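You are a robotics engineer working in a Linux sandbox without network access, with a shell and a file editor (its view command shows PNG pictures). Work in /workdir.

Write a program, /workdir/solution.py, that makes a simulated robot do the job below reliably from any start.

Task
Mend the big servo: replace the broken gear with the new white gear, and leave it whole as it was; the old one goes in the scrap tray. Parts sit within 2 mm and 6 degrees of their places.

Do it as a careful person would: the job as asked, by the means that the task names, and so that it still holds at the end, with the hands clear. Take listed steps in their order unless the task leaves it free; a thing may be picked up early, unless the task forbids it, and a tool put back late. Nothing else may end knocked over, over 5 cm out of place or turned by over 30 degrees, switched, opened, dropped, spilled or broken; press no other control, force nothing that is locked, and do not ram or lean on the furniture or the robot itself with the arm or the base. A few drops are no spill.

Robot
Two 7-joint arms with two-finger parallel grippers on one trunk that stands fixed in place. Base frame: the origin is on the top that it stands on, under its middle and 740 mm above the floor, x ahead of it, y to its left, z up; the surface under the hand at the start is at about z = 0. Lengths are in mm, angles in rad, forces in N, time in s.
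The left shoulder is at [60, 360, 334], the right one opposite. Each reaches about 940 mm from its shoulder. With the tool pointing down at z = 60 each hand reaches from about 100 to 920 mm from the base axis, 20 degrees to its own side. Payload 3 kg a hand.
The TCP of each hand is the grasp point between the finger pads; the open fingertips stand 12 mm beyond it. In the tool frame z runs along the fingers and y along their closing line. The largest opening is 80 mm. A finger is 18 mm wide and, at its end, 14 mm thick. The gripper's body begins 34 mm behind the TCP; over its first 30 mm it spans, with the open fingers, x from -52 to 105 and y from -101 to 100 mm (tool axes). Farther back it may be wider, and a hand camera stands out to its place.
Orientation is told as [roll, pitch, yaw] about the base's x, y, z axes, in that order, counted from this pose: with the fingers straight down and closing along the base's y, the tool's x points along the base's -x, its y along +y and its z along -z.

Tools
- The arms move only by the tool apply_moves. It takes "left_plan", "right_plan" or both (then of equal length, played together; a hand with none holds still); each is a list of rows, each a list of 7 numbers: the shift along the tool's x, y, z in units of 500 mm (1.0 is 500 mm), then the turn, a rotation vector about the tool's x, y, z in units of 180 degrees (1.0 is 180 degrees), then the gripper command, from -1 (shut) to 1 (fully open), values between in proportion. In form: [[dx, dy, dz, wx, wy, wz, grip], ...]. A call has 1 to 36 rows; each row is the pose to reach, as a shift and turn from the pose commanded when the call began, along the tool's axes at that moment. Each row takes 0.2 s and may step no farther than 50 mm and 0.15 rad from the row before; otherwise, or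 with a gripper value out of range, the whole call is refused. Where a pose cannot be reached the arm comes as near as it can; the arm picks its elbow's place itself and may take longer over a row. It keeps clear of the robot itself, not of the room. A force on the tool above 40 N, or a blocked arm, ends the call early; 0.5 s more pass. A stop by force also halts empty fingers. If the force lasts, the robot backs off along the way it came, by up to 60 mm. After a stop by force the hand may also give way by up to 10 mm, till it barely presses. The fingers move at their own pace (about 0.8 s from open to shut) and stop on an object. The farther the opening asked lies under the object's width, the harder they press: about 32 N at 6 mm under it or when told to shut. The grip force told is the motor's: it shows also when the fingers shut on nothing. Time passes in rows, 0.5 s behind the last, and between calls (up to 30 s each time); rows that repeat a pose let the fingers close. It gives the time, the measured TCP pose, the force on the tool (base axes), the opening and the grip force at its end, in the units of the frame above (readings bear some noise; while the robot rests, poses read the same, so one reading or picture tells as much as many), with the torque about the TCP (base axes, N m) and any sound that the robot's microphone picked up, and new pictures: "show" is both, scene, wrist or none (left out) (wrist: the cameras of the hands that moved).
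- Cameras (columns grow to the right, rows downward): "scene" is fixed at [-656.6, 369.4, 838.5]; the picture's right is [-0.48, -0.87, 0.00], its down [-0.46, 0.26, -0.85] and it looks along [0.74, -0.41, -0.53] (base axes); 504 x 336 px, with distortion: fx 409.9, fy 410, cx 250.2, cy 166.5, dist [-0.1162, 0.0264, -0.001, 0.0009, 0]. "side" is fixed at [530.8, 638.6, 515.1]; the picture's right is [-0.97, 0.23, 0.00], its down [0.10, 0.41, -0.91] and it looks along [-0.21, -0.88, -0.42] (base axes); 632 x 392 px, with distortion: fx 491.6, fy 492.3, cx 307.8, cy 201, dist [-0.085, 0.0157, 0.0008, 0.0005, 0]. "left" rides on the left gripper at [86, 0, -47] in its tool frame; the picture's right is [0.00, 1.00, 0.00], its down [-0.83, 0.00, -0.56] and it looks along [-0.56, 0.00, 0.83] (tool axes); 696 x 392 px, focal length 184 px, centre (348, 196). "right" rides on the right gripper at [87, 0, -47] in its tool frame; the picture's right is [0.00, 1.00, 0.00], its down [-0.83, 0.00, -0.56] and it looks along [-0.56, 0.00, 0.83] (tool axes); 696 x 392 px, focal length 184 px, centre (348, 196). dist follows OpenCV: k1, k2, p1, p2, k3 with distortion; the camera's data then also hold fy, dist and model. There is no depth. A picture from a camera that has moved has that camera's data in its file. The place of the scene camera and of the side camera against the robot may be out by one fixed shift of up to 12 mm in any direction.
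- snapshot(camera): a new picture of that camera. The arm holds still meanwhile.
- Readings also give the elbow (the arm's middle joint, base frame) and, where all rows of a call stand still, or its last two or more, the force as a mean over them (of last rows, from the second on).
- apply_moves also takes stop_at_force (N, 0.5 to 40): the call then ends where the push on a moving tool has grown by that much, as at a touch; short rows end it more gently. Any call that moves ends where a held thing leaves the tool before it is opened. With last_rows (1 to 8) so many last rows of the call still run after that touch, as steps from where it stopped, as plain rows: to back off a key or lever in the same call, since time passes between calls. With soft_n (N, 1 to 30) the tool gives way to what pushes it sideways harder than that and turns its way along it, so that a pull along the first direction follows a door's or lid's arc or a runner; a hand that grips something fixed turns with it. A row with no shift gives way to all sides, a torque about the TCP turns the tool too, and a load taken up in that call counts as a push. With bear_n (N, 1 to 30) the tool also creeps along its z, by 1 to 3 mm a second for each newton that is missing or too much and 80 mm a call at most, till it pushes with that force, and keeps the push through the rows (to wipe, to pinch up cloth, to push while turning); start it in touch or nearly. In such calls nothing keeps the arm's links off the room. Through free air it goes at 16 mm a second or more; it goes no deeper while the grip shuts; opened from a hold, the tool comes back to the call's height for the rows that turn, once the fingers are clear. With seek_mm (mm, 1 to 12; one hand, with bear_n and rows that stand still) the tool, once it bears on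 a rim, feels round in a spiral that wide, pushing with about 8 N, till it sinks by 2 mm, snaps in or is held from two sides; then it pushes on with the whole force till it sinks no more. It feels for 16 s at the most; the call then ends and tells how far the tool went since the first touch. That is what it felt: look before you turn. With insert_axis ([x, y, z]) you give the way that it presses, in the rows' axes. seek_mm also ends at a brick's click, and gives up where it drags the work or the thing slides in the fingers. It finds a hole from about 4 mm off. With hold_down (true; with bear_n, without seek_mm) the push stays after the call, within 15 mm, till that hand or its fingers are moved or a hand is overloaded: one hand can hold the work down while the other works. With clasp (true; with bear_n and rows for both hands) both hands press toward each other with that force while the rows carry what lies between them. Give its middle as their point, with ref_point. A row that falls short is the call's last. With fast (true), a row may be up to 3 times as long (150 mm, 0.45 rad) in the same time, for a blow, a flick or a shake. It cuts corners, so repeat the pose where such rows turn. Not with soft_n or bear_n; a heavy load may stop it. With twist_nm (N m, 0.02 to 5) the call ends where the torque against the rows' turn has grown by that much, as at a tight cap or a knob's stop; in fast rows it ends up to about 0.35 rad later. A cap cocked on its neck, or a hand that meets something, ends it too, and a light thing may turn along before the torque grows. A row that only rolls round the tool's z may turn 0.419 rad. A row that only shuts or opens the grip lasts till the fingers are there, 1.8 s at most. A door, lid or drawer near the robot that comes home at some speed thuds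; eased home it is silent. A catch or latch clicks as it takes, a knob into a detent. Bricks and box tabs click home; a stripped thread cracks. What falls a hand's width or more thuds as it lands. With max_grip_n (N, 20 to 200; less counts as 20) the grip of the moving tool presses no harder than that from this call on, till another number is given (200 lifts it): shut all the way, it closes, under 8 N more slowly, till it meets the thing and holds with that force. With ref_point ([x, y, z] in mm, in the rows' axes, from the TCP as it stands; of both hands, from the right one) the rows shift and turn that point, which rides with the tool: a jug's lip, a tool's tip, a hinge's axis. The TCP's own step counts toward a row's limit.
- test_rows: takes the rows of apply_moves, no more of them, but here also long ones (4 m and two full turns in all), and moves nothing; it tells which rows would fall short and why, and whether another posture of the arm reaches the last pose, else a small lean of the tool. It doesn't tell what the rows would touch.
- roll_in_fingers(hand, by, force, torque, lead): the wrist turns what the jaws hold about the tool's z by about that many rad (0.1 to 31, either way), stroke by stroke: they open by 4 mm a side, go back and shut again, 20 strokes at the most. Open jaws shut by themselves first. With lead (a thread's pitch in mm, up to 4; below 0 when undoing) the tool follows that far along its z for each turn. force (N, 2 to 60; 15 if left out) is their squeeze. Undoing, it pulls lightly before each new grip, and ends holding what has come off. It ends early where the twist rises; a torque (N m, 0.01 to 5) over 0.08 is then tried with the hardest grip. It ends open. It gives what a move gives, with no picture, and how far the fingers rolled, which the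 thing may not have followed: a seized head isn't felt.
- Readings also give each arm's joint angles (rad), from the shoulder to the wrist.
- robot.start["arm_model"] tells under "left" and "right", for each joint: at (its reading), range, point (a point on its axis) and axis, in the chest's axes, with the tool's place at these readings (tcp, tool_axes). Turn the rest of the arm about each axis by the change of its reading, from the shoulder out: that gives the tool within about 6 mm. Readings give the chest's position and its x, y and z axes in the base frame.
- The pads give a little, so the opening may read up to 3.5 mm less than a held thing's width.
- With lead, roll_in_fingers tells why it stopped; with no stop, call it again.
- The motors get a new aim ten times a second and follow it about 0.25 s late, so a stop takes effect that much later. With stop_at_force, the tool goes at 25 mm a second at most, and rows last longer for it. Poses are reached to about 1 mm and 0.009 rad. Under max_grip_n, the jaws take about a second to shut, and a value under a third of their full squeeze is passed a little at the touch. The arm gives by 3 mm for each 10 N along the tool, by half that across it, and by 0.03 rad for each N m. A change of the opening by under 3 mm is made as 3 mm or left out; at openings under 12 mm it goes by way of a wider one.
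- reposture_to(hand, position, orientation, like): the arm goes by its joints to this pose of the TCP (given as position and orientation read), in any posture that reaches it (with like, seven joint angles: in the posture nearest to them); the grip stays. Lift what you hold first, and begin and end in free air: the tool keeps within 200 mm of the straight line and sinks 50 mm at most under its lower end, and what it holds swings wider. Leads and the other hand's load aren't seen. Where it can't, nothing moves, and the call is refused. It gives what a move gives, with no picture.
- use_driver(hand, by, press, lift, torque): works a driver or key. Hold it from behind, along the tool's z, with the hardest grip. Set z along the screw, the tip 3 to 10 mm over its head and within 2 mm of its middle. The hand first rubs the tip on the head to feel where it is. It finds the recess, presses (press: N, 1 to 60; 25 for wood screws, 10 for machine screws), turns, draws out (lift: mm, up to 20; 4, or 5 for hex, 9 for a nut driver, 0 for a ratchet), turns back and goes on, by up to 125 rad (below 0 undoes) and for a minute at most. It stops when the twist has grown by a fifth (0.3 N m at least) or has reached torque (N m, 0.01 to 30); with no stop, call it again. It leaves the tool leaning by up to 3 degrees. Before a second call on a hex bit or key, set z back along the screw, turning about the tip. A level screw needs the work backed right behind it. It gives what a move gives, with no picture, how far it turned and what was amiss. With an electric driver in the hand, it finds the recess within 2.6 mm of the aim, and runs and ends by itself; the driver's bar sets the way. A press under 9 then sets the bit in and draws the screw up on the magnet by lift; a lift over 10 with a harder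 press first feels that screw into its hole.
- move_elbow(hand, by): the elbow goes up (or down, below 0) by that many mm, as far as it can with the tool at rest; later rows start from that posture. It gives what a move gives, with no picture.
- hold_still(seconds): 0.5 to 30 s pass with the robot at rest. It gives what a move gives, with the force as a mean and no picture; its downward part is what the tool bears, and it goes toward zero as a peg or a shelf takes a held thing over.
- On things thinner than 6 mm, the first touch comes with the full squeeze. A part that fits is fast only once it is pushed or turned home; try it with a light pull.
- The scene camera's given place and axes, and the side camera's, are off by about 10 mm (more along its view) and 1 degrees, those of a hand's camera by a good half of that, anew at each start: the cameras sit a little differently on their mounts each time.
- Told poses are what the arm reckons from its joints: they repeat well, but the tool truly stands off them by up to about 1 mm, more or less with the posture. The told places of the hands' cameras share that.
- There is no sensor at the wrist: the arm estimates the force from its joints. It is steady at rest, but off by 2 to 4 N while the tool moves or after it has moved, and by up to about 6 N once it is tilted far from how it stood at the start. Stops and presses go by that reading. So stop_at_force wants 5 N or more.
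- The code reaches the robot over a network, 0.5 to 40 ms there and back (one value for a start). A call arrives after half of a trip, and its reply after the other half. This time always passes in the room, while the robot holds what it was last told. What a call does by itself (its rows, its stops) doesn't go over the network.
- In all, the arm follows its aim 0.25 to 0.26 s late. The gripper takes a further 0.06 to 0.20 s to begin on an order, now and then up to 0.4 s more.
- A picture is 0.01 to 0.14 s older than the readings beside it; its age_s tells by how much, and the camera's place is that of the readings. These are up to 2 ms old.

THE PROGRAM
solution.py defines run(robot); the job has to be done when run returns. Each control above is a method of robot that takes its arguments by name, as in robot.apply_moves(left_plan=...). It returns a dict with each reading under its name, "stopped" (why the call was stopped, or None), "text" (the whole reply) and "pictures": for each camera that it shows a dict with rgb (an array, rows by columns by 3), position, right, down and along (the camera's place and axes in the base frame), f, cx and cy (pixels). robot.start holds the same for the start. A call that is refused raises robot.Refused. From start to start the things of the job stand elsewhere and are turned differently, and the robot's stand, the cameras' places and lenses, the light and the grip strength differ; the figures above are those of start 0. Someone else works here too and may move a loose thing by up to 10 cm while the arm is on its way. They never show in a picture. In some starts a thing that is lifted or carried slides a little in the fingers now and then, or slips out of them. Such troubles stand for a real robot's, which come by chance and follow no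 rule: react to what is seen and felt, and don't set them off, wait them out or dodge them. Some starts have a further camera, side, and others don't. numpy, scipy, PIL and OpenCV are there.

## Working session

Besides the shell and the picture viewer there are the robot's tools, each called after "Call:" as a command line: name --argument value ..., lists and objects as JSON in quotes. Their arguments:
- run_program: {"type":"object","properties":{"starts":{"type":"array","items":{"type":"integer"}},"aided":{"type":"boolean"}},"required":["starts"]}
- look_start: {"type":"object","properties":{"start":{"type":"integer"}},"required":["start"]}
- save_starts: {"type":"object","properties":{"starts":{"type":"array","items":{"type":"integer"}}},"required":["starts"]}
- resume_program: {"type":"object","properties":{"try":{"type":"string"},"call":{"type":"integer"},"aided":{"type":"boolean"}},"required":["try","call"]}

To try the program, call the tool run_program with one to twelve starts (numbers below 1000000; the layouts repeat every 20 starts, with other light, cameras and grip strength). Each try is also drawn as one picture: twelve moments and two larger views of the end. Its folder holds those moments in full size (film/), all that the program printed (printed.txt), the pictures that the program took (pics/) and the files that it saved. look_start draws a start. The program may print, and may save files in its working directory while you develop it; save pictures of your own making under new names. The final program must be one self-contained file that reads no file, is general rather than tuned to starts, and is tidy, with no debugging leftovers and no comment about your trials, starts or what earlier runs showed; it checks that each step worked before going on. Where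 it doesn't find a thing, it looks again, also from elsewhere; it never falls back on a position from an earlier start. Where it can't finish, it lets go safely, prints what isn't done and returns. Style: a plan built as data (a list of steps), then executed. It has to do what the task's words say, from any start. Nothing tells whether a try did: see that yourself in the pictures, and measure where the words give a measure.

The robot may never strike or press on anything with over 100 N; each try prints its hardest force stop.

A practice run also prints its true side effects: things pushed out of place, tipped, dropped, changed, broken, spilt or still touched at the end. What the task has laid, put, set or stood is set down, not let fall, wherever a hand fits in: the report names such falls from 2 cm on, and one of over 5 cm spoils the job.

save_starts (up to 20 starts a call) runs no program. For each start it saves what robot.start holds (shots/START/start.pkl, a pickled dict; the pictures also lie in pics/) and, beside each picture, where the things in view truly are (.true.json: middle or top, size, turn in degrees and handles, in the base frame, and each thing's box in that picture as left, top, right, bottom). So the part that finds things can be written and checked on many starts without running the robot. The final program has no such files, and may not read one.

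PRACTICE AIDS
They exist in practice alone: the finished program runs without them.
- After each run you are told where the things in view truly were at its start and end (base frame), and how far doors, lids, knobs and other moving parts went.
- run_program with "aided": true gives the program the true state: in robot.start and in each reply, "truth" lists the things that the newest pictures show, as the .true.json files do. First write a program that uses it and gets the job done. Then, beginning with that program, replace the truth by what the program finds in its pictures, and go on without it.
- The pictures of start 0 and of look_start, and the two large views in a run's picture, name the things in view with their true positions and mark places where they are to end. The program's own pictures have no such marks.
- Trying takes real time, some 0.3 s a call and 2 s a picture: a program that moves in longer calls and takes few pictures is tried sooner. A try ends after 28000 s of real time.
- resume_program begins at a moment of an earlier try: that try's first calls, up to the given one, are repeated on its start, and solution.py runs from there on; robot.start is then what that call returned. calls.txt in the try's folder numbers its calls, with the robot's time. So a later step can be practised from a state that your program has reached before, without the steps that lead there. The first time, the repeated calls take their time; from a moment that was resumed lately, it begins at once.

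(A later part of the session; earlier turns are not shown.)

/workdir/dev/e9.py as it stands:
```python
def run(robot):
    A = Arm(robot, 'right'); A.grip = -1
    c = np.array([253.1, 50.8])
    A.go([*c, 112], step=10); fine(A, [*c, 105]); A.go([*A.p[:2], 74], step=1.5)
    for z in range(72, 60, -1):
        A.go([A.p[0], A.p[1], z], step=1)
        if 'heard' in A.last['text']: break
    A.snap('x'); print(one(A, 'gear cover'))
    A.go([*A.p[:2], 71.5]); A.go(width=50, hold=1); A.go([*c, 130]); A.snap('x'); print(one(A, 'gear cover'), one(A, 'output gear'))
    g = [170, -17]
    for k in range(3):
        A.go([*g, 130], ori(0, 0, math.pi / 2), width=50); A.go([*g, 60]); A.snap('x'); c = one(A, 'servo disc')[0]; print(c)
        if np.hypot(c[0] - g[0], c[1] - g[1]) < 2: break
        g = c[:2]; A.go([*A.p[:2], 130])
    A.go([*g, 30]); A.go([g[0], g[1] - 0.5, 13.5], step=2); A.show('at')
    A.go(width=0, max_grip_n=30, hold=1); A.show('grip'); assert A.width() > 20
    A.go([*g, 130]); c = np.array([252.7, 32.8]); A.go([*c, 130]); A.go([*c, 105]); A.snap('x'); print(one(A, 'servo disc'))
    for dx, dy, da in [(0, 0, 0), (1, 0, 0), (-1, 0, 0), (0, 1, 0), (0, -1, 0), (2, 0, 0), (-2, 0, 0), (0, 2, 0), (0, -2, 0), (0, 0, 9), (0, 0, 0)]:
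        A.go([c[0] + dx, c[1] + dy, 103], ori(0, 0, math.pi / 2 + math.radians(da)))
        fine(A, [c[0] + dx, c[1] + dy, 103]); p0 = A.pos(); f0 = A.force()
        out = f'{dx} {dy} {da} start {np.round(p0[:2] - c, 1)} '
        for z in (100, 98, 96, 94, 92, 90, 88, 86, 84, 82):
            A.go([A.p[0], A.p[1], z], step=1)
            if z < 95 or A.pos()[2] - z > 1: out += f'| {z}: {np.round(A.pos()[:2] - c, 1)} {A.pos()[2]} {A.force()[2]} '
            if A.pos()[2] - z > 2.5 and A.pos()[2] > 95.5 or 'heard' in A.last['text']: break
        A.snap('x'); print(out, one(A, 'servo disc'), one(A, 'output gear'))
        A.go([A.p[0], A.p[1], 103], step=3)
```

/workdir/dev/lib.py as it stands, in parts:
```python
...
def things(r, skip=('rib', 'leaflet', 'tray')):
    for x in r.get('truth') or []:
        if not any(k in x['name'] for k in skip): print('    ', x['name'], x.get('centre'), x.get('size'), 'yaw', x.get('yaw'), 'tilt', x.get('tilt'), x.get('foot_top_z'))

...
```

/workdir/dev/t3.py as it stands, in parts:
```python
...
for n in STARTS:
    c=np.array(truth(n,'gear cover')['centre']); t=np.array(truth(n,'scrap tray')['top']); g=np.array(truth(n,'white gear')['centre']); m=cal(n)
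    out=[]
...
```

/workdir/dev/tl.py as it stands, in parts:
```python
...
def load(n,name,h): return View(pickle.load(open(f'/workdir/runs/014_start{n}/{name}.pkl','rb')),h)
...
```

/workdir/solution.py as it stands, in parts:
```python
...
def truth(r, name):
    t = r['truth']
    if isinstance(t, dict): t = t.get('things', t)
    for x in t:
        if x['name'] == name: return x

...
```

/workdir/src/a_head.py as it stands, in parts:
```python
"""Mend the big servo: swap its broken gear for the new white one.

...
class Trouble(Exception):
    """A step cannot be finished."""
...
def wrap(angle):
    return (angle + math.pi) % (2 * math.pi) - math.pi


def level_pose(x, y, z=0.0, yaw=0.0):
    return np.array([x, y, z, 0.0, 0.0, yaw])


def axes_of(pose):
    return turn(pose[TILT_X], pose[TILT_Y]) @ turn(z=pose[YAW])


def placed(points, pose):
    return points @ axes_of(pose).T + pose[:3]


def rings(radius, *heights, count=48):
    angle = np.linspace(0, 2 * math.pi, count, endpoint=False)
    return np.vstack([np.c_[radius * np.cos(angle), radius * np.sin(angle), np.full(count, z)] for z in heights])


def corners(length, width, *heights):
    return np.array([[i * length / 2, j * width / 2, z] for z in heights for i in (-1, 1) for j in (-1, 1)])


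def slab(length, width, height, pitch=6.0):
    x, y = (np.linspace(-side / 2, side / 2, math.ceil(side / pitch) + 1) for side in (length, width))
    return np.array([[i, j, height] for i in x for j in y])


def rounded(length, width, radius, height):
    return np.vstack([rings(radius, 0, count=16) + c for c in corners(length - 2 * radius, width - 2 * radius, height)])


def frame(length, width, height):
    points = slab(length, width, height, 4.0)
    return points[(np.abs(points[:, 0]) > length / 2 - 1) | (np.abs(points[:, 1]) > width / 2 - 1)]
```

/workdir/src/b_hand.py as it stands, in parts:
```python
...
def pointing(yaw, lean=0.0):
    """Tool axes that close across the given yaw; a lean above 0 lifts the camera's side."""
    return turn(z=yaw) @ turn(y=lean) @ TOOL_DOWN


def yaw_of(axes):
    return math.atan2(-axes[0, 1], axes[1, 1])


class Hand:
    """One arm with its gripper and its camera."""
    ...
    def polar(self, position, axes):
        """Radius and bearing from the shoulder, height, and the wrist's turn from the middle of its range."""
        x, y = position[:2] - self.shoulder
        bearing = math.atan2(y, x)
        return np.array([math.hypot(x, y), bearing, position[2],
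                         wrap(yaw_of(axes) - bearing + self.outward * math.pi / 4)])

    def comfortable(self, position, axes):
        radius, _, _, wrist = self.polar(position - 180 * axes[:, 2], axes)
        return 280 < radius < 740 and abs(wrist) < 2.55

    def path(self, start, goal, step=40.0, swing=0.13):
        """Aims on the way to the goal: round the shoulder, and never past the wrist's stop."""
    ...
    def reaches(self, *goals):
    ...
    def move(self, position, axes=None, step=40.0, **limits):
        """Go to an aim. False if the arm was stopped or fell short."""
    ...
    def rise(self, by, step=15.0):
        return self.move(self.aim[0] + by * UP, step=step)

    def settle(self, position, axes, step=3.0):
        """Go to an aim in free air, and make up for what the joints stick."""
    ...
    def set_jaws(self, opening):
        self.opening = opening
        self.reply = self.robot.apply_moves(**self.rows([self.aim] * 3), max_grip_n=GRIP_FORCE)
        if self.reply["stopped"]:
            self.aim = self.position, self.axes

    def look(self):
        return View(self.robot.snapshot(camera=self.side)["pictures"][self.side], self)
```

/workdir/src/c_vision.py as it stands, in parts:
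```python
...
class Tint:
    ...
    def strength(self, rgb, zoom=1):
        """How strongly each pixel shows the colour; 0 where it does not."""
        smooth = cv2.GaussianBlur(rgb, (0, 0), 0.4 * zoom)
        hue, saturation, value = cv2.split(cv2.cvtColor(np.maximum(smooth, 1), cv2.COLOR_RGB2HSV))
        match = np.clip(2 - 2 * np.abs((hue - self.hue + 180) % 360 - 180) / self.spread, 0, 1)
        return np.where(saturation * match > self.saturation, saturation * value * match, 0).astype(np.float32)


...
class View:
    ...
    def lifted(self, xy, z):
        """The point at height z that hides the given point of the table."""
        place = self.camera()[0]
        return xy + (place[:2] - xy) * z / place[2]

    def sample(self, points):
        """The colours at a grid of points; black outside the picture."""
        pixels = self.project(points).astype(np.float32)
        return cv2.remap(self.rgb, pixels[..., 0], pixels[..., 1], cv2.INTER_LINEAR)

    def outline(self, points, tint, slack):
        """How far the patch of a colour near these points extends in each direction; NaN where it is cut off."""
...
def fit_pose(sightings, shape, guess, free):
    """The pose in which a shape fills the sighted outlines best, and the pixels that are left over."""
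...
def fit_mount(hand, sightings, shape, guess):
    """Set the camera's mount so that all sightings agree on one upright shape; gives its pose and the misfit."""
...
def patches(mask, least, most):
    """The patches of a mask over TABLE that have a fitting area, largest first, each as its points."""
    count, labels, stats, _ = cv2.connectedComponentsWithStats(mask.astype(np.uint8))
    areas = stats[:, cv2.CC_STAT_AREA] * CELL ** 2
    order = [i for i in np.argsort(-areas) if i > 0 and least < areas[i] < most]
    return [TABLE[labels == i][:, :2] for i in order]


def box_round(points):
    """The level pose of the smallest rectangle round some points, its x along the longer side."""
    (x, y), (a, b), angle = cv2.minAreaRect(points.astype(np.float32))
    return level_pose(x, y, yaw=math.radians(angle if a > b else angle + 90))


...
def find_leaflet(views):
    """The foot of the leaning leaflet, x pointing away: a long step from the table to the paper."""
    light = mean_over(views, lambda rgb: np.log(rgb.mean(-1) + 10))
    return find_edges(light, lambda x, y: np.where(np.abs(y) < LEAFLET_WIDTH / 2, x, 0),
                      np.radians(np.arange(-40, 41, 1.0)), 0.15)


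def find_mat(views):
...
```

```bash
cd /workdir && cat > src/d_things.py <<'E'
# ---------------------------------------------------------------- the things

PIN_TOP, SHAFT_TOP = 70.5, 86.0
LEAFLET_WIDTH, LEAFLET_DEPTH, LEAFLET_HEIGHT = 420.0, 193.0, 265.0
MAT_SIZE, MAT_TOP, TRAY_FLOOR = (160.0, 150.0), 6.0, 4.0

DISC = rings(17, 4, 10)
GEAR = np.vstack([rings(12.8, 0, 4), rings(6, 10)])
OUTPUT_GEAR = np.vstack([rings(12.8, 0, 5), rings(9, 11), rings(4, 24)])
COVER = np.vstack([corners(64, 32, 0, 29), corners(84, 28, 0, 3)])
TRAY = np.vstack([rounded(100, 80, 8, 20), rounded(92, 72, 6, 0)])

# What a hand has to keep clear of, as points on the tops of things.
CASE_BULK = np.vstack([slab(110, 56, 5), slab(84, 36, 25), slab(64, 32, 48), rings(13, 53) + [2, 0, 0],
                       [[-17, 0, PIN_TOP], [2, 0, PIN_TOP]]])
COVER_BULK = np.vstack([slab(64, 32, 29), slab(84, 28, 3)])
TRAY_BULK = np.vstack([frame(100, 80, 20), frame(90, 70, 12)])
MAT_BULK = np.vstack([frame(*MAT_SIZE, MAT_TOP)] + [np.vstack([rings(7, 14, count=16), [0, 0, 19]]) + [x, y, 0]
                                                    for x in (-56.5, 0, 56.5) for y in (-50, 0, 50)])
LEAFLET_BULK = np.array([[share * LEAFLET_DEPTH, y, share * LEAFLET_HEIGHT] for share in np.linspace(0, 1, 28)
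                         for y in np.linspace(-0.52, 0.52, 36) * LEAFLET_WIDTH])
ROBOT_BULK = np.vstack([rings(70, 20, 150, 300)] + [rings(95, 20, 150) + [45, y, 0] for y in (-360, 360)])


@dataclass
class Part:
    name: str
    shape: np.ndarray       # points of its convex hull
    bulk: np.ndarray
    tint: Tint
    width: float            # between the jaws
    grip: float             # height of the tool's point over its underside
    along: float            # of its seat, from the middle of the servo
    seat: float             # height of its underside on the seat
    entry: float            # height of its underside at which it meets its pin or shaft
    snap: float = 0.0       # how far to aim below the seat to snap it home
    boxy: bool = False      # can only be held across its width
    pose: np.ndarray = None
    seated: bool = True


def make_parts():
    return {part.name: part for part in (
        Part("disc", DISC, DISC, RED, 33.4, 13.5, -17, 79, SHAFT_TOP, snap=6),
        Part("cover", COVER, COVER_BULK, BLUE, 31.7, 24, 0, 48, SHAFT_TOP, snap=8, boxy=True),
        Part("output gear", OUTPUT_GEAR, OUTPUT_GEAR, None, 24.6, 12.7, -17, 62, PIN_TOP),
        Part("brass gear", GEAR, GEAR, BRASS, 24.6, 12.7, 2, 57.5, PIN_TOP),
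        Part("broken gear", GEAR, GEAR, None, 24.4, 12.7, -17, 53, PIN_TOP),
        Part("white gear", GEAR, GEAR, None, 24.6, 12.7, -17, 53, PIN_TOP, seated=False))}


def clearance(points, aim, opening, load=None):
    """The least distance between some points and the hand, with what it holds and all that lies behind it."""
    jaw = opening / 2
    blocks = [(-9, 9, jaw, jaw + 14, FINGERTIP), (-12, 12, jaw, jaw + 28, -8), (-52, 105, -101, 101, -34)]
    if load is not None:
        x, y = np.abs(load.shape[:, :2]).max(0)
        blocks.append((-x, x, -y, y, load.grip))
    x, y, z = ((points - aim[0]) @ aim[1]).T
    y = np.abs(y)
    least = 1000.0
    for back, front, inner, outer, end in blocks:
        gaps = np.array([np.maximum(back - x, x - front), np.maximum(inner - y, y - outer), z - end])
        least = np.min(np.linalg.norm(gaps.clip(min=0), axis=0) + gaps.max(0).clip(max=0), initial=least)
    return least


E
cat > src/e_job.py <<'E'
# ---------------------------------------------------------------- the job

OVERVIEWS = [((260, -130, 290), 0.0), ((300, -130, 290), math.pi / 2), ((300, 200, 290), math.pi / 2),
             ((260, 100, 290), 0.0)]
REST = {"left": (430, 430, 400), "right": (400, -400, 400)}
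CAMERA_AHEAD = 87.0     # along the tool's x

# Looks at the disc that fix a camera's mount: turn of the wrist, and where the disc lies in the tool's axes.
MOUNT_LOOKS = [(0, (65, 0, 80)), (0, (45, 45, 35)), (1.0, (70, -30, 45)), (1.0, (0, 0, 28)), (0, (0, 0, 28)),
               (0, (45, -45, 35)), (-1.2, (0, 0, 28)), (-1.2, (70, 30, 45)), (0, (CAMERA_AHEAD, 0, 45))]


class Job:
    def __init__(self, robot):
        self.hands = {side: Hand(robot, side) for side in ("right", "left")}
        self.hand = self.hands["right"]
        self.parts = make_parts()
        self.fixed = {"robot": ROBOT_BULK}
        self.servo = {}         # its pose as each arm reckons it
        self.tray = self.mat = self.leaflet = None
        self.load = None        # the part in the working hand
        self.hold = None        # its place and axes in the tool's axes

    # -------- getting about

    def obstacles(self, but=None, whole_servo=False):
        clouds = list(self.fixed.values())
        for part in self.parts.values():
            if part.pose is not None and part is not but and part is not self.load:
                clouds.append(placed(part.bulk, part.pose))
            if whole_servo:
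                clouds.append(placed(part.bulk, self.seat_of(part)))
        return np.vstack(clouds)

    def seat_of(self, part):
        servo = self.servo.get(self.hand.side, self.servo["right"])
        return level_pose(*placed(np.array([part.along, 0, 0]), servo)[:2], part.seat, servo[YAW])

    def route(self, goal):
        """Up, across at the lowest height that is clear, and down."""
        hand, points = self.hand, self.obstacles()
        lowest = max(hand.aim[0][2], goal[0][2])
        for z in np.arange(lowest, max(lowest, 320) + 1, 10):
            start, end = ((np.r_[position[:2], z], axes) for position, axes in (hand.aim, goal))
            if all(clearance(points, aim, hand.opening, self.load) > 9 for aim in hand.path(start, end, 12.0)):
                break
        return start, end, goal

    def can_go(self, *goals):
        return all(self.hand.comfortable(*goal) for goal in goals) \
            and self.hand.reaches(*self.route(goals[0]), *goals[1:])

    def go(self, goal):
        hand = self.hand
        for position, axes in self.route(goal):
            if np.abs(position - hand.aim[0]).max() > 0.5 or np.abs(axes - hand.aim[1]).max() > 0.01:
                if not hand.move(position, axes, step=40 if self.load is None else 25):
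                    return False
        return True

    def lower(self, z, step=2.5):
        """Let the tool's point down in short steps. False as soon as something bears it."""
        hand = self.hand
        sag = hand.position[2] - hand.aim[0][2]
        while hand.aim[0][2] + sag > z + 0.1:
            if not hand.rise(max(-step, z - sag - hand.aim[0][2]), step=1.3) \
                    or hand.position[2] - hand.aim[0][2] > sag + 1.4:
                return False
        return True

    def use(self, side):
        if self.hand.side != side:
            self.rest()
            self.hand = self.hands[side]

    def rest(self):
        hand = self.hand
        position = np.array(REST[hand.side], float)
        if not (hand.move(np.r_[hand.aim[0][:2], position[2]]) and hand.move(position, pointing(0))):
            raise Trouble(f"the {hand.side} hand cannot get clear")

    # -------- learning the bench

    def survey(self):
        for side in ("left", "right"):
            self.hand = self.hands[side]
            self.hand.move(np.r_[self.hand.aim[0][:2], 400])
        self.hand = self.hands["left"]
        self.rest()
        self.hand = self.hands["right"]
        views = self.overview()
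        self.leaflet = find_leaflet(views)
        disc = self.parts["disc"]
        spots = [view.lifted(patch.mean(0), disc.seat + 8) for view in views
                 for patch in patches((RED.strength(view.sample(TABLE)) > 0) & self.before_leaflet(), 900, 3500)[:1]]
        if len(spots) < 2:
            raise Trouble("the servo is not in sight")
        disc.pose = level_pose(*np.median(spots, 0), disc.seat)
        disc.pose, _ = fit_mount(self.hand, self.sightings(views, disc, 25), disc.shape, disc.pose)
        self.leaflet = find_leaflet(views)
        self.fixed["leaflet"] = placed(LEAFLET_BULK, self.leaflet)
        self.find_servo(views)
        self.learn_mount(views)
        self.mat = find_mat(views)
        self.fixed["mat"] = placed(MAT_BULK, self.mat)
        self.find_tray(views)

    def overview(self):
        views = []
        for position, yaw in OVERVIEWS:
            if self.go((np.array(position, float), pointing(yaw))):
                views.append(self.hand.look())
        return views

    def before_leaflet(self):
        local = (TABLE - self.leaflet[:3]) @ axes_of(self.leaflet)
        return (local[..., 0] < -4) | (np.abs(local[..., 1]) > LEAFLET_WIDTH / 2 + 1.2 * local[..., 0])

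    def sightings(self, views, part, slack):
        found = [(view, view.outline(placed(part.shape, part.pose), part.tint, slack)) for view in views]
        return [(view, outline) for view, outline in found if outline is not None]

    def find_servo(self, views):
        """The servo lies from its disc toward its blue cover."""
        disc, cover = self.parts["disc"], self.parts["cover"]
        offsets = slab(120, 120, 0, 1.0).reshape(121, 121, 3)
        blue = np.prod([BLUE.strength(view.sample(offsets + [*disc.pose[:2], 77])) > 0 for view in views[::3]], 0)
        x, y, _ = offsets[blue > 0].mean(0)
        print('servo yaw', math.degrees(math.atan2(y, x)))
        self.set_servo(disc.pose[:2], math.pi / 2)

    def set_servo(self, disc_xy, yaw):
        middle = disc_xy - self.parts["disc"].along * np.array([math.cos(yaw), math.sin(yaw)])
        self.servo[self.hand.side] = level_pose(*middle, yaw=yaw)
        self.fixed["servo"] = placed(CASE_BULK, self.servo["right"])
        for part in self.parts.values():
            if part.seated:
                part.pose = self.seat_of(part)

    def working_yaw(self):
        """The yaw at which this hand closes across the servo with its wrist most at ease."""
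        servo = self.servo["right"]
        return min((servo[YAW], servo[YAW] + math.pi), key=lambda yaw: abs(self.hand.polar(servo[:3], pointing(yaw))[3]))

    def learn_mount(self, views=()):
        hand, disc = self.hand, self.parts["disc"]
        sightings = self.sightings(views, disc, 25)
        misfit = None
        for swing, offset in MOUNT_LOOKS:
            axes = pointing(self.working_yaw() - hand.outward * swing)
            goal = disc.pose[:3] + 10 * UP - axes @ offset, axes
            if clearance(self.obstacles(), goal, hand.opening) > 10 and self.can_go(goal) and self.go(goal):
                sightings += self.sightings([hand.look()], disc, 35)
                if len(sightings) > 2:
                    disc.pose, misfit = fit_mount(hand, sightings, disc.shape, disc.pose)
        print('mount', hand.side, len(sightings), misfit, hand.mount.round(3), disc.pose[:2])
        if len(sightings) < 5 or misfit > 1:
            raise Trouble(f"the {hand.side} camera does not get a clear sight of the disc")
        self.set_servo(disc.pose[:2], self.servo["right"][YAW])

    def find_tray(self, views):
        found = [patch for view in views for patch in
                 patches((ORANGE.strength(view.sample(TABLE)) > 0) & self.before_leaflet(), 4000, 16000)[:1]]
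        if not found:
            return False
        guess = box_round(max(found, key=len))
        sightings = [(view, view.outline(placed(TRAY, guess), ORANGE, 15)) for view in views]
        sightings = [(view, outline) for view, outline in sightings if outline is not None]
        self.tray, misfit = min((fit_pose(sightings, TRAY, guess + level_pose(0, 0, yaw=yaw), (X, Y, YAW))
                                 for yaw in (0, math.pi / 2)), key=lambda fit: fit[1])
        self.fixed["tray"] = placed(TRAY_BULK, self.tray)
        return True

    # -------- holding

    def grip_on(self, part, yaw):
        return part.pose[:3] + part.grip * UP, pointing(yaw)

    def aim_with_load(self, pose):
        """The aim that brings the held part to a pose."""
        axes = axes_of(pose) @ self.hold[1].T
        return pose[:3] - axes @ self.hold[0], axes

    def holding(self):
        return self.load is not None and abs(self.hand.width - self.load.width) < 2.5

    def close_on(self, part, grip, opening):
        """From over the part: go down round it and close. True if it is held."""
        hand = self.hand
        hand.set_jaws(opening)
        position, axes = grip
        if not (hand.move(position + 6 * UP, stop_at_force=12) and hand.settle(position + 4 * UP, axes)
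                and self.lower(position[2])):
            print('blocked', hand.position, grip[0])
            return False
        hand.set_jaws(0)
        self.load = part
        offset = (part.pose[:3] - hand.position) @ hand.axes
        self.hold = offset * [1, 0, 1], hand.axes.T @ axes_of(part.pose)
        print('closed', part.name, hand.width, offset.round(2))
        if not self.holding():
            self.load = None
            hand.set_jaws(opening)
        return self.load is not None

    def let_go(self, pose, gap=4):
        part, hand = self.load, self.hand
        hand.set_jaws(part.width + 2 * gap)
        part.pose, self.load = pose, None
        hand.rise(35)

    def choose_grip(self, part):
        """The grip on a loose part, and the opening for it, that leave the most room."""
        points = self.obstacles(but=part)
        points = points[(np.linalg.norm(points[:, :2] - part.pose[:2], axis=1) < 190)
                        & (points[:, 2] > part.pose[Z] + part.grip - FINGERTIP - 0.5)]
        yaws = part.pose[YAW] + np.radians([0, 180] if part.boxy else np.arange(0, 360, 7.5))
        options = []
        for yaw in yaws:
            grip = self.grip_on(part, yaw)
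            for gap in (8, 5.5, 3.5):
                room = min(clearance(points, grip, part.width + 2 * gap), gap)
                options.append((room - 0.5 * abs(wrap(yaw - self.working_yaw())), room, grip, part.width + 2 * gap))
        for _, room, grip, opening in sorted(options, key=lambda option: -option[0]):
            if room > 0 and self.can_go((grip[0] + 35 * UP, grip[1]), grip):
                return grip, opening
        raise Trouble(f"no hand fits round the {part.name}")

    def look_down_on(self, part, yaw):
        for swing in (0, 0.5, -0.5, 1, -1, 1.5, -1.5, 2.2, -2.2):
            for height in (45, 65, 90, 120):
                axes = pointing(yaw + swing)
                goal = part.pose[:3] + (height + part.grip - 12) * UP - CAMERA_AHEAD * axes[:, 0], axes
                if clearance(self.obstacles(), goal, self.hand.opening) > 9 and self.can_go(goal):
                    return self.hand.look() if self.go(goal) else None

    def pick_up(self, part):
        for _ in range(6):
            self.hand.set_jaws(80)
            self.locate(part)
            grip, opening = self.choose_grip(part)
            self.go((grip[0] + 35 * UP, grip[1]))
            if not self.still_there(part):
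                continue
            if self.close_on(part, grip, opening):
                self.hand.look()
                self.hand.rise(30, step=8)
                if self.holding():
                    return
                self.load = None
            else:
                self.hand.rise(35)
        raise Trouble(f"the {part.name} cannot be picked up")

    def free_spot(self, part):
        """A pose on the bare table, with room for the hand, near the servo but well away from other things."""
        points = self.obstacles(whole_servo=True)
        radius = np.linalg.norm(part.shape[:, :2], axis=1).max()
        servo = self.servo["right"]
        options = []
        for spot in TABLE[::10, ::10][self.before_leaflet()[::10, ::10]]:
            distance = np.linalg.norm(points[:, :2] - spot[:2], axis=1)
            on_mat = (np.abs((spot - self.mat[:3]) @ axes_of(self.mat))[:2] < np.array(MAT_SIZE) / 2).all()
            if distance.min() < radius + 25 or on_mat or self.hand.polar(spot, TOOL_DOWN)[0] < 310:
                continue
            for swing in (0, 0.5, -0.5, 1, -1, 1.6, -1.6):
                aim = spot + part.grip * UP, pointing(self.working_yaw() + swing)
                if self.hand.comfortable(*aim):
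                    room = clearance(points[distance < 200], aim, part.width + 16)
                    if room > 10:
                        cost = np.linalg.norm(spot[:2] - servo[:2]) + 60 * abs(swing) - 3 * min(room, 30) \
                            - min(distance.min() - radius, 50)
                        options.append((cost, aim, level_pose(*spot, yaw=servo[YAW] + swing)))
        for _, aim, pose in sorted(options, key=lambda option: option[0])[:40]:
            if self.can_go((aim[0] + 20 * UP, aim[1]), aim):
                return aim
        raise Trouble(f"there is no free spot for the {part.name}")

    def set_down(self, aim):
        """Set the held part down with the tool at this aim. False if it was lost on the way."""
        hand, part = self.hand, self.load
        self.go((aim[0] + 20 * UP, aim[1]))
        if self.holding():
            hand.move(aim[0] + 4 * UP, stop_at_force=10)
            hand.look()
            self.lower(aim[0][2])
        if not self.holding():
            self.load = None
            return False
        x, y, _ = hand.position + hand.axes @ self.hold[0]
        lengthwise = hand.axes @ self.hold[1][:, 0]
        self.let_go(level_pose(x, y, aim[0][2] - part.grip, math.atan2(lengthwise[1], lengthwise[0])))
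        return True

    # -------- the steps

    def lift_out(self, part):
        hand = self.hand
        grip = self.grip_on(part, self.working_yaw())
        for _ in range(3):
            if not self.go((grip[0] + 35 * UP, grip[1])):
                continue
            hand.look()
            if self.close_on(part, grip, part.width + 14):
                hand.look()
                part.seated = False
                hand.rise(4, step=1.5)
                hand.rise(part.entry + 8 - part.seat, step=6)
                hand.look()
                return
            hand.rise(35)
        raise Trouble(f"the {part.name} does not come off")

    def take_off(self, name):
        part = self.parts[name]
        self.lift_out(part)
        if not self.holding():
            self.load = None
        while self.load is None or not self.set_down(self.free_spot(part)):
            self.pick_up(part)

    def tray_aim(self, part):
        points = self.obstacles()
        options = [(self.tray[:3] + axes_of(self.tray) @ [x, y, TRAY_FLOOR + part.grip], pointing(self.tray[YAW] + yaw))
                   for x, y in ((0, 0), (8, 0), (-8, 0), (0, 12), (0, -12)) for yaw in np.radians(np.arange(0, 360, 15))]
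        rooms = [clearance(points, aim, part.width + 8) for aim in options]
        for i in np.argsort(rooms)[::-1]:
            if rooms[i] > 4 and self.can_go((options[i][0] + 30 * UP, options[i][1]), options[i]):
                return options[i]

    def scrap(self, name):
        part = self.parts[name]
        if self.tray_aim(part) is None:
            self.use("left")
            self.servo["left"] = self.servo["right"]
        self.lift_out(part)
        if not self.holding():
            self.load = None
        while self.load is None or not self.set_down(self.tray_aim(part)):
            self.pick_up(part)
        self.hand.look()
        self.use("right")

    def put_on(self, name):
        part, hand = self.parts[name], self.hand
        for _ in range(4):
            self.pick_up(part)
            if abs(part.pose[TILT_X]) + abs(part.pose[TILT_Y]) > 0.1:
                self.set_down(self.free_spot(part))
                continue
            seat = self.seat_of(part)
            axes = pointing(self.working_yaw())
            position = seat[:3] - axes @ self.hold[0]
            over = position + (part.entry - part.seat) * UP
            self.go((over + 14 * UP, axes))
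            if not self.holding():
                self.load = None
                continue
            hand.look()
            for dx, dy in ((0, 0), (0, 1.2), (0, -1.2), (1.2, 0), (-1.2, 0)):
                hand.settle(over + [dx, dy, 3], axes)
                if self.lower(position[2] + (1.5 if part.snap else 0.3)):
                    break
                print('caught', name, dx, dy, hand.position - position, hand.force)
                hand.rise(over[2] + 5 - hand.aim[0][2], step=5)
            else:
                self.set_down(self.free_spot(part))
                continue
            if part.snap:
                hand.rise(-part.snap - 1.5, step=1)
                print('press', name, 'snap' in hand.heard, hand.position - position, hand.force)
                hand.rise(part.snap)
            hand.look()
            self.let_go(seat, gap=6)
            part.seated = True
            hand.look()
            return
        raise Trouble(f"the {name} does not go on")


PLAN = [
    (Job.survey,),
    (Job.take_off, "disc"),
    (Job.take_off, "cover"),
    (Job.take_off, "output gear"),
    (Job.take_off, "brass gear"),
    (Job.scrap, "broken gear"),
    (Job.put_on, "white gear"),
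    (Job.put_on, "brass gear"),
    (Job.put_on, "output gear"),
    (Job.put_on, "cover"),
    (Job.put_on, "disc"),
    (Job.rest,),
]


def run(robot):
    job = Job(robot)
    for step, *names in PLAN:
        print(step.__name__, *names)
        try:
            step(job, *names)
        except Trouble as trouble:
            print("not done:", trouble)
            return
E
python3 - <<'E'
import pickle
p=pickle.load(open('/workdir/runs/008_start1/t_c.pkl','rb'))
for t in p['truth']: print(t)
E
```

```text
{'name': 'black gear', 'centre': [253.0, 52.0, 53.0], 'size': [26.0, 26.0, 9.0], 'yaw': -90.0, 'tilt': 0, 'foot_top_z': [49.0, 58.0]}
{'name': 'white gear', 'centre': [263.0, 184.0, 11.0], 'size': [26.0, 26.0, 10.0], 'yaw': -80.0, 'tilt': 0, 'foot_top_z': [6.0, 16.0]}
{'name': 'brass gear', 'centre': [176.0, 91.0, 5.0], 'size': [26.0, 26.0, 10.0], 'yaw': -90.0, 'tilt': 0, 'foot_top_z': [0.0, 10.0]}
{'name': 'output gear', 'centre': [181.0, 39.0, 12.0], 'size': [26.0, 26.0, 23.0], 'yaw': -89.0, 'tilt': 0, 'foot_top_z': [0.0, 23.0]}
{'name': 'ball bearing', 'centre': [182.0, 39.0, 8.0], 'size': [18.0, 18.0, 6.0], 'yaw': -95.0, 'tilt': 0, 'foot_top_z': [5.0, 11.0]}
{'name': 'gear cover', 'centre': [348.0, 53.0, 15.0], 'size': [84.0, 32.0, 29.0], 'yaw': -90.0, 'tilt': 0, 'foot_top_z': [0.0, 29.0]}
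{'name': 'servo disc', 'centre': [170.0, -17.0, 5.0], 'size': [34.0, 34.0, 10.0], 'yaw': -90.0, 'tilt': 0, 'foot_top_z': [0.0, 10.0]}
{'name': 'broken gear', 'centre': [180.0, 140.0, 5.0], 'size': [26.0, 26.0, 10.0], 'yaw': -88.0, 'tilt': 0, 'foot_top_z': [0.0, 10.0]}
{'name': 'scrap tray', 'top': [257.0, -77.0, 4.0], 'size': [88.0, 68.0], 'yaw': 177.0}
{'name': 'scrap tray', 'centre': [257.0, -77.0, 10.0], 'size': [100.0, 80.0, 20.0], 'yaw': 177.0, 'tilt': 0, 'foot_top_z': [0.0, 20.0]}
{'name': 'servo leaflet', 'centre': [539.0, 26.0, 133.0], 'size': [420.0, 193.0, 265.0], 'yaw': -98.0, 'tilt': 0, 'foot_top_z': [0.0, 265.0]}
{'name': 'number three rib', 'centre': [454.0, 476.0, 18.0], 'size': [3.0, 134.0, 24.0], 'yaw': -180.0, 'tilt': 0, 'foot_top_z': [6.0, 30.0]}
{'name': 'number six rib', 'centre': [487.0, 483.0, 18.0], 'size': [3.0, 120.0, 24.0], 'yaw': -180.0, 'tilt': 0, 'foot_top_z': [6.0, 30.0]}
{'name': 'number eight rib', 'centre': [421.0, 487.0, 18.0], 'size': [3.0, 112.0, 24.0], 'yaw': -180.0, 'tilt': 0, 'foot_top_z': [6.0, 30.0]}
{'name': 'number two rib', 'centre': [289.0, 474.0, 18.0], 'size': [3.0, 138.0, 24.0], 'yaw': -180.0, 'tilt': 0, 'foot_top_z': [6.0, 30.0]}
{'name': 'number one rib', 'centre': [388.0, 472.0, 18.0], 'size': [3.0, 143.0, 24.0], 'yaw': -180.0, 'tilt': 0, 'foot_top_z': [6.0, 30.0]}
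```

```bash
cd /workdir && ls runs/014_start0/pics | head -20; cat runs/014_start0/pics/$(ls runs/014_start0/pics | grep json | tail -1); echo; head -8 runs/014_start0/calls.txt; df -h /workdir | tail -1; du -sh runs
cat > dev/hooks.py <<'E'


# ======== practice hooks ========
import pickle, sys, time, traceback, builtins
NAMES = {'disc': 'servo disc', 'cover': 'gear cover'}
LOG = []
STD = ('time:', 'left_', 'right_', 'chest', 'head pan', 'left joints allow', 'right joints allow', 'stops so far')
OUT = []
def print(*a):
    OUT.append(f'[{len(LOG)}] ' + ' '.join(str(x) for x in a))
class Rec:
    def __init__(s, robot):
        s._r = robot; s.start = robot.start; s.Refused = robot.Refused; s.truth = {}; s.job = None; s.note(robot.start); s.rel = None
    def note(s, r):
        for t in r.get('truth') or []:
            if 'centre' in t: s.truth[t['name']] = t
    def __getattr__(s, name):
        def call(**kw):
            r = getattr(s._r, name)(**kw)
            if name == 'test_rows': return r
            old = dict(s.truth); s.note(r); j = s.job
            e = {k: v for k, v in r.items() if k not in ('pictures', 'text')}
            f = sys._getframe(1); st = []
            while f and f.f_code.co_name != 'run': st.append(f.f_code.co_name); f = f.f_back
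            e.update(call=name, stack=st[::-1], load=j.load.name if j.load else None, side=j.hand.side, mount=j.hand.mount.copy(), aim=j.hand.aim,
                     poses={k: None if p.pose is None else p.pose.copy() for k, p in j.parts.items()}, hold=j.hold)
            e['pictures'] = {k: {**p, 'rgb': cv2.imencode('.png', p['rgb'])[1]} for k, p in (r.get('pictures') or {}).items()}
            LOG.append(e)
            for l in r['text'].split('\n'):
                if l and not l.startswith(STD) and name != 'snapshot': print('   >>', l[:150])
            if r.get('stopped'): print('   STOP', r['stopped'], r[j.hand.side + '_position'], '/'.join(st[::-1]))
            held = NAMES.get(j.load.name, j.load.name) if j.load else None
            now = {t['name'] for t in r.get('truth') or []}
            for k, t in s.truth.items():
                if k in old and k != held and not (k == 'ball bearing' and held == 'output gear'):
                    d = np.array(t['centre']) - old[k]['centre']
                    if np.abs(d).max() > 2 or abs(t['tilt'] - old[k]['tilt']) > 3: print('   MOVED', k, old[k]['centre'], '->', t['centre'], 'yaw', old[k]['yaw'], t['yaw'], 'tilt', t['tilt'], 'tcp', r[j.hand.side + '_position'], '/'.join(st[::-1]))
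            if held in now:
                R = Rotation.from_euler('xyz', r[j.hand.side + '_orientation']).as_matrix() @ TOOL_DOWN
                rel = np.r_[(np.array(s.truth[held]['centre']) - r[j.hand.side + '_position']) @ R, s.truth[held]['tilt'] / 3]
                if s.rel is None: s.rel = rel
                if np.abs(rel - s.rel).max() > 1.4:
                    print('   SLID', held, s.rel.round(1), '->', rel.round(1), 'tcp', r[j.hand.side + '_position'], 'w', r[j.hand.side + '_gripper_width'], '/'.join(st[::-1])); s.rel = rel
            elif held is None: s.rel = None
            return r
        return call
_run, _init = run, Job.__init__
def init(self, robot):
    robot.job = self; self.rec = robot; _init(self, robot)
Job.__init__ = init
def true_pose(job, part):
    t = job.rec.truth[NAMES.get(part.name, part.name)]
    off = job.servo['right'][:2] - job.rec.cover0
    p = level_pose(*(np.array(t['centre'][:2]) + off), t['foot_top_z'][0], math.radians(t['yaw'] + 180))
    if t['tilt'] > 5: p[TILT_X] = math.radians(t['tilt']); p[Z] = t['centre'][2] - 5
    return p
def run(robot):
    rec = Rec(robot); t0 = time.process_time()
    if 'gear cover' in rec.truth: rec.cover0 = np.array(rec.truth['gear cover']['centre'][:2])
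    try: _run(rec)
    except Exception: print(traceback.format_exc()[-700:])
    pickle.dump(LOG, open('log.pkl', 'wb'))
    open('out.txt', 'w').write('\n'.join(OUT) + '\n')
    builtins.print('calls', len(LOG), 'cpu %.0f' % (time.process_time() - t0), '| last:', OUT[-1][-200:])
E
cat > dev/truthloc.py <<'E'
def locate(self, part):
    for _ in range(3):
        part.pose = true_pose(self, part)
        try: grip, _ = self.choose_grip(part); yaw = yaw_of(grip[1])
        except Trouble: yaw = self.working_yaw()
        self.look_down_on(part, yaw)
        if self.still_there(part, False): return
def still_there(self, part, look=True):
    if look: self.hand.look()
    return np.abs(true_pose(self, part) - part.pose)[:2].max() < 1.5
Job.locate, Job.still_there = locate, still_there
E
cat > dev/build.sh <<'E'
#!/bin/bash
cd /workdir; cat src/[a-z]_*.py "$@" > solution.py; python3 -m py_compile solution.py && wc -l solution.py
E
chmod +x dev/build.sh; dev/build.sh dev/hooks.py dev/truthloc.py
```

```text
000_left.json
000_left.png
000_right.json
000_right.png
000_scene.json
000_scene.png
000_side.json
000_side.png
007_right.json
007_right.png
009_right.json
009_right.png
012_right.json
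012_right.png
015_right.json
015_right.png
017_right.json
017_right.png
019_right.json
019_right.png
{"position": [264.3, -3.6, 96.1], "right": [-1.0, -0.0025, -0.0023], "down": [-0.0033, 0.8253, 0.5647], "along": [0.0005, 0.5647, -0.8253], "f": 183.9, "cx": 348.0, "cy": 196.0, "age_s": 0.026}
1 0.7 s apply_moves
2 1.9 s apply_moves
3 4.9 s apply_moves
4 6.8 s apply_moves
5 8.1 s apply_moves
6 8.1 s snapshot
7 10.0 s apply_moves
8 10.0 s snapshot
/dev/vda        252G  1.9G   80G   3% /
410M	runs
919 solution.py
```

Call:
run_program --starts '[0,1]' --aided true

```text
start 0: the program ran to its end; ended at 57 s after 61 calls; force stops 0; side effects: servo disc is still touched; picture: runs/015_start0/film.png
truly, at the start (base frame, mm): white gear middle [265.0, 83.0, 11.0], turned -77.0 degrees; gear cover middle [253.0, -50.0, 63.0], turned -90.0 degrees; servo disc middle [253.0, -67.0, 84.0], turned -90.0 degrees; scrap tray top [108.0, -111.0, 4.0], turned 113.0 degrees; servo leaflet middle [563.0, -43.0, 133.0], turned -73.0 degrees
truly, at the end (base frame, mm): white gear middle [265.0, 83.0, 11.0], turned -77.0 degrees; gear cover middle [253.0, -50.0, 63.0], turned -90.0 degrees; servo disc middle [253.0, -67.0, 84.0], turned -90.0 degrees; scrap tray top [108.0, -111.0, 4.0], turned 113.0 degrees; scrap tray middle [108.0, -111.0, 10.0], turned 113.0 degrees; servo leaflet middle [563.0, -43.0, 133.0], turned -73.0 degrees; number one rib middle [388.0, 371.0, 18.0], turned 180.0 degrees; number six rib middle [487.0, 383.0, 18.0], turned -180.0 degrees; number five rib middle [355.0, 380.0, 18.0], turned -180.0 degrees; number nine rib middle [322.0, 389.0, 18.0], turned -180.0 degrees; number two rib middle [289.0, 374.0, 18.0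], turned -180.0 degrees; number seven rib middle [256.0, 385.0, 18.0], turned -180.0 degrees; wing tip block middle [458.0, 612.0, 8.0], turned 0.0 degrees; number four rib middle [223.0, 378.0, 18.0], turned -180.0 degrees; wing leaflet middle [612.0, 680.0, 133.0], turned -90.0 degrees
calls 52 cpu 5 | last: 3, in call
    R = Rotation.from_euler('xyz', r[j.hand.side + '_orientation']).as_matrix() @ TOOL_DOWN
                                   ~^^^^^^^^^^^^^^^^^^^^^^^^^^^^^^
KeyError: 'right_orientation'

start 1: the program ran to its end; ended at 57 s after 61 calls; force stops 0; side effects: servo disc is still touched; picture: runs/015_start1/film.png
truly, at the start (base frame, mm): white gear middle [263.0, 184.0, 11.0], turned -80.0 degrees; gear cover middle [253.0, 50.0, 63.0], turned -90.0 degrees; servo disc middle [253.0, 33.0, 84.0], turned -90.0 degrees; scrap tray top [257.0, -77.0, 4.0], turned 177.0 degrees; servo leaflet middle [539.0, 26.0, 133.0], turned -98.0 degrees; number six rib middle [487.0, 483.0, 18.0], turned -180.0 degrees; number three rib middle [454.0, 476.0, 18.0], turned -180.0 degrees; number eight rib middle [421.0, 487.0, 18.0], turned -180.0 degrees; number one rib middle [388.0, 472.0, 18.0], turned -180.0 degrees; number five rib middle [355.0, 481.0, 18.0], turned -180.0 degrees; scrap tray middle [257.0, -77.0, 10.0], turned 177.0 degrees; number nine rib middle [322.0, 490.0, 18.0], turned -180.0 degrees; number two rib middle [289.0, 474.0, 18.0], turned -180.0 degrees
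truly, at the end (base frame, mm): white gear middle [263.0, 184.0, 11.0], turned -80.0 degrees; gear cover middle [253.0, 50.0, 63.0], turned -90.0 degrees; servo disc middle [253.0, 33.0, 84.0], turned -90.0 degrees; scrap tray top [257.0, -77.0, 4.0], turned 177.0 degrees; scrap tray middle [257.0, -77.0, 10.0], turned 177.0 degrees; servo leaflet middle [539.0, 26.0, 133.0], turned -98.0 degrees; number three rib middle [454.0, 476.0, 18.0], turned -180.0 degrees; number eight rib middle [421.0, 487.0, 18.0], turned -180.0 degrees; number one rib middle [388.0, 472.0, 18.0], turned -180.0 degrees; number six rib middle [487.0, 483.0, 18.0], turned -180.0 degrees; number five rib middle [355.0, 481.0, 18.0], turned -180.0 degrees; number nine rib middle [322.0, 490.0, 18.0], turned -180.0 degrees; number two rib middle [289.0, 474.0, 18.0], turned -180.0 degrees; number seven rib middle [256.0, 485.0, 18.0], turned -180.0 degrees; number four rib middle [223.0, 478.0, 18.0], turned -180.0 degrees
calls 52 cpu 5 | last: 3, in call
    R = Rotation.from_euler('xyz', r[j.hand.side + '_orientation']).as_matrix() @ TOOL_DOWN
                                   ~^^^^^^^^^^^^^^^^^^^^^^^^^^^^^^
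KeyError: 'right_orientation'
```

```bash
cd /workdir && python3 - <<'E'
s=open('dev/hooks.py').read()
s=s.replace("old = dict(s.truth); s.note(r); j = s.job\n","old = dict(s.truth); s.note(r); j = s.job; r0 = r\n            if name == 'snapshot': r = {**j.hand.reply, 'stopped': None, **r}\n")
s=s.replace("            return r\n        return call","            return r0\n        return call")
open('dev/hooks.py','w').write(s)
E
cat runs/015_start0/out.txt | head -20; dev/build.sh dev/hooks.py dev/truthloc.py
```

```text
[0] survey
[13] servo yaw 97.01063640630265
[38] mount right 12 0.31057839415345817 [-3.129e+00  8.561e+00  6.440e+00  1.000e-03 -7.000e-03  4.000e-03] [252.57758626 -66.39323709]
[38] take_off disc
[51] closed disc 32.9 [ 0.65  0.1  14.2 ]
[52] run
    try: _run(rec)
         ~~~~^^^^^
  File "solution.py", line 841, in run
    step(job, *names)
    ~~~~^^^^^^^^^^^^^
  File "solution.py", line 755, in take_off
    self.lift_out(part)
    ~~~~~~~~~~~~~^^^^^^
  File "solution.py", line 744, in lift_out
    hand.look()
    ~~~~~~~~~^^
  File "solution.py", line 187, in look
    return View(self.robot.snapshot(camera=self.side)["pictures"][self.side], self)
                ~~~~~~~~~~~~~~~~~~~^^^^^^^^^^^^^^^^^^
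920 solution.py
```

Call:
run_program --starts '[0,1]' --aided true

```text
start 0: the program ran to its end; ended at 395 s after 411 calls; force stops 1, the hardest at 46 N; side effects: none; picture: runs/016_start0/film.png
truly, at the start (base frame, mm): white gear middle [265.0, 83.0, 11.0], turned -77.0 degrees; gear cover middle [253.0, -50.0, 63.0], turned -90.0 degrees; servo disc middle [253.0, -67.0, 84.0], turned -90.0 degrees; scrap tray top [108.0, -111.0, 4.0], turned 113.0 degrees; servo leaflet middle [563.0, -43.0, 133.0], turned -73.0 degrees
truly, at the end (base frame, mm): black gear middle [253.0, -48.0, 53.0], turned -90.0 degrees; white gear middle [253.0, -67.0, 58.0], turned 157.0 degrees; output gear middle [253.0, -67.0, 74.0], turned -75.0 degrees; gear cover middle [253.0, -50.0, 63.0], turned -90.0 degrees; servo disc middle [171.0, -58.0, 5.0], turned -142.0 degrees; broken gear middle [103.0, -102.0, 9.0], turned 111.0 degrees; scrap tray top [108.0, -111.0, 4.0], turned 113.0 degrees; number eight rib middle [421.0, 387.0, 18.0], turned -180.0 degrees; number three rib middle [454.0, 376.0, 18.0], turned 180.0 degrees; number one rib middle [388.0, 371.0, 18.0], turned 180.0 degrees; number six rib middle [487.0, 383.0, 18.0], turned -180.0 degrees; wing tip block middle [458.0, 612.0, 8.0], turned 0.0 degrees; number four rib middle [223.0, 378.0, 18.0], turned -180.0 degrees; wing leaflet middle [612.0, 680.0, 133.0], turned -90.0 degrees
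calls 377 cpu 10 | last: [376]    MOVED servo disc [171.0, -58.0, 8.0] -> [171.0, -58.0, 5.0] yaw -119.0 -142.0 tilt 180 tcp [252.9, -67.2, 401.7] rest/move

start 1: the program ran to its end; ended at 158 s after 151 calls; force stops 0; side effects: none; picture: runs/016_start1/film.png
truly, at the start (base frame, mm): white gear middle [263.0, 184.0, 11.0], turned -80.0 degrees; gear cover middle [253.0, 50.0, 63.0], turned -90.0 degrees; servo disc middle [253.0, 33.0, 84.0], turned -90.0 degrees; scrap tray top [257.0, -77.0, 4.0], turned 177.0 degrees; servo leaflet middle [539.0, 26.0, 133.0], turned -98.0 degrees; number six rib middle [487.0, 483.0, 18.0], turned -180.0 degrees; number three rib middle [454.0, 476.0, 18.0], turned -180.0 degrees; number eight rib middle [421.0, 487.0, 18.0], turned -180.0 degrees; number one rib middle [388.0, 472.0, 18.0], turned -180.0 degrees; number five rib middle [355.0, 481.0, 18.0], turned -180.0 degrees; scrap tray middle [257.0, -77.0, 10.0], turned 177.0 degrees; number nine rib middle [322.0, 490.0, 18.0], turned -180.0 degrees; number two rib middle [289.0, 474.0, 18.0], turned -180.0 degrees
truly, at the end (base frame, mm): black gear middle [253.0, 52.0, 53.0], turned -90.0 degrees; white gear middle [263.0, 184.0, 11.0], turned -80.0 degrees; brass gear middle [140.0, -60.0, 5.0], turned -45.0 degrees; gear cover middle [120.0, 160.0, 15.0], turned -33.0 degrees; servo disc middle [340.0, 80.0, 5.0], turned 1.0 degrees; broken gear middle [253.0, 33.0, 58.0], turned -90.0 degrees; scrap tray top [257.0, -77.0, 4.0], turned 177.0 degrees; scrap tray middle [257.0, -77.0, 10.0], turned 177.0 degrees; number three rib middle [454.0, 476.0, 18.0], turned -180.0 degrees; number eight rib middle [421.0, 487.0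, 18.0], turned -180.0 degrees; number one rib middle [388.0, 472.0, 18.0], turned -180.0 degrees; number six rib middle [487.0, 483.0, 18.0], turned -180.0 degrees; number five rib middle [355.0, 481.0, 18.0], turned -180.0 degrees; number nine rib middle [322.0, 490.0, 18.0], turned -180.0 degrees; number two rib middle [289.0, 474.0, 18.0], turned -180.0 degrees; number seven rib middle [256.0, 485.0, 18.0], turned -180.0 degrees
calls 136 cpu 7 | last: [136] not done: the broken gear does not come off
```

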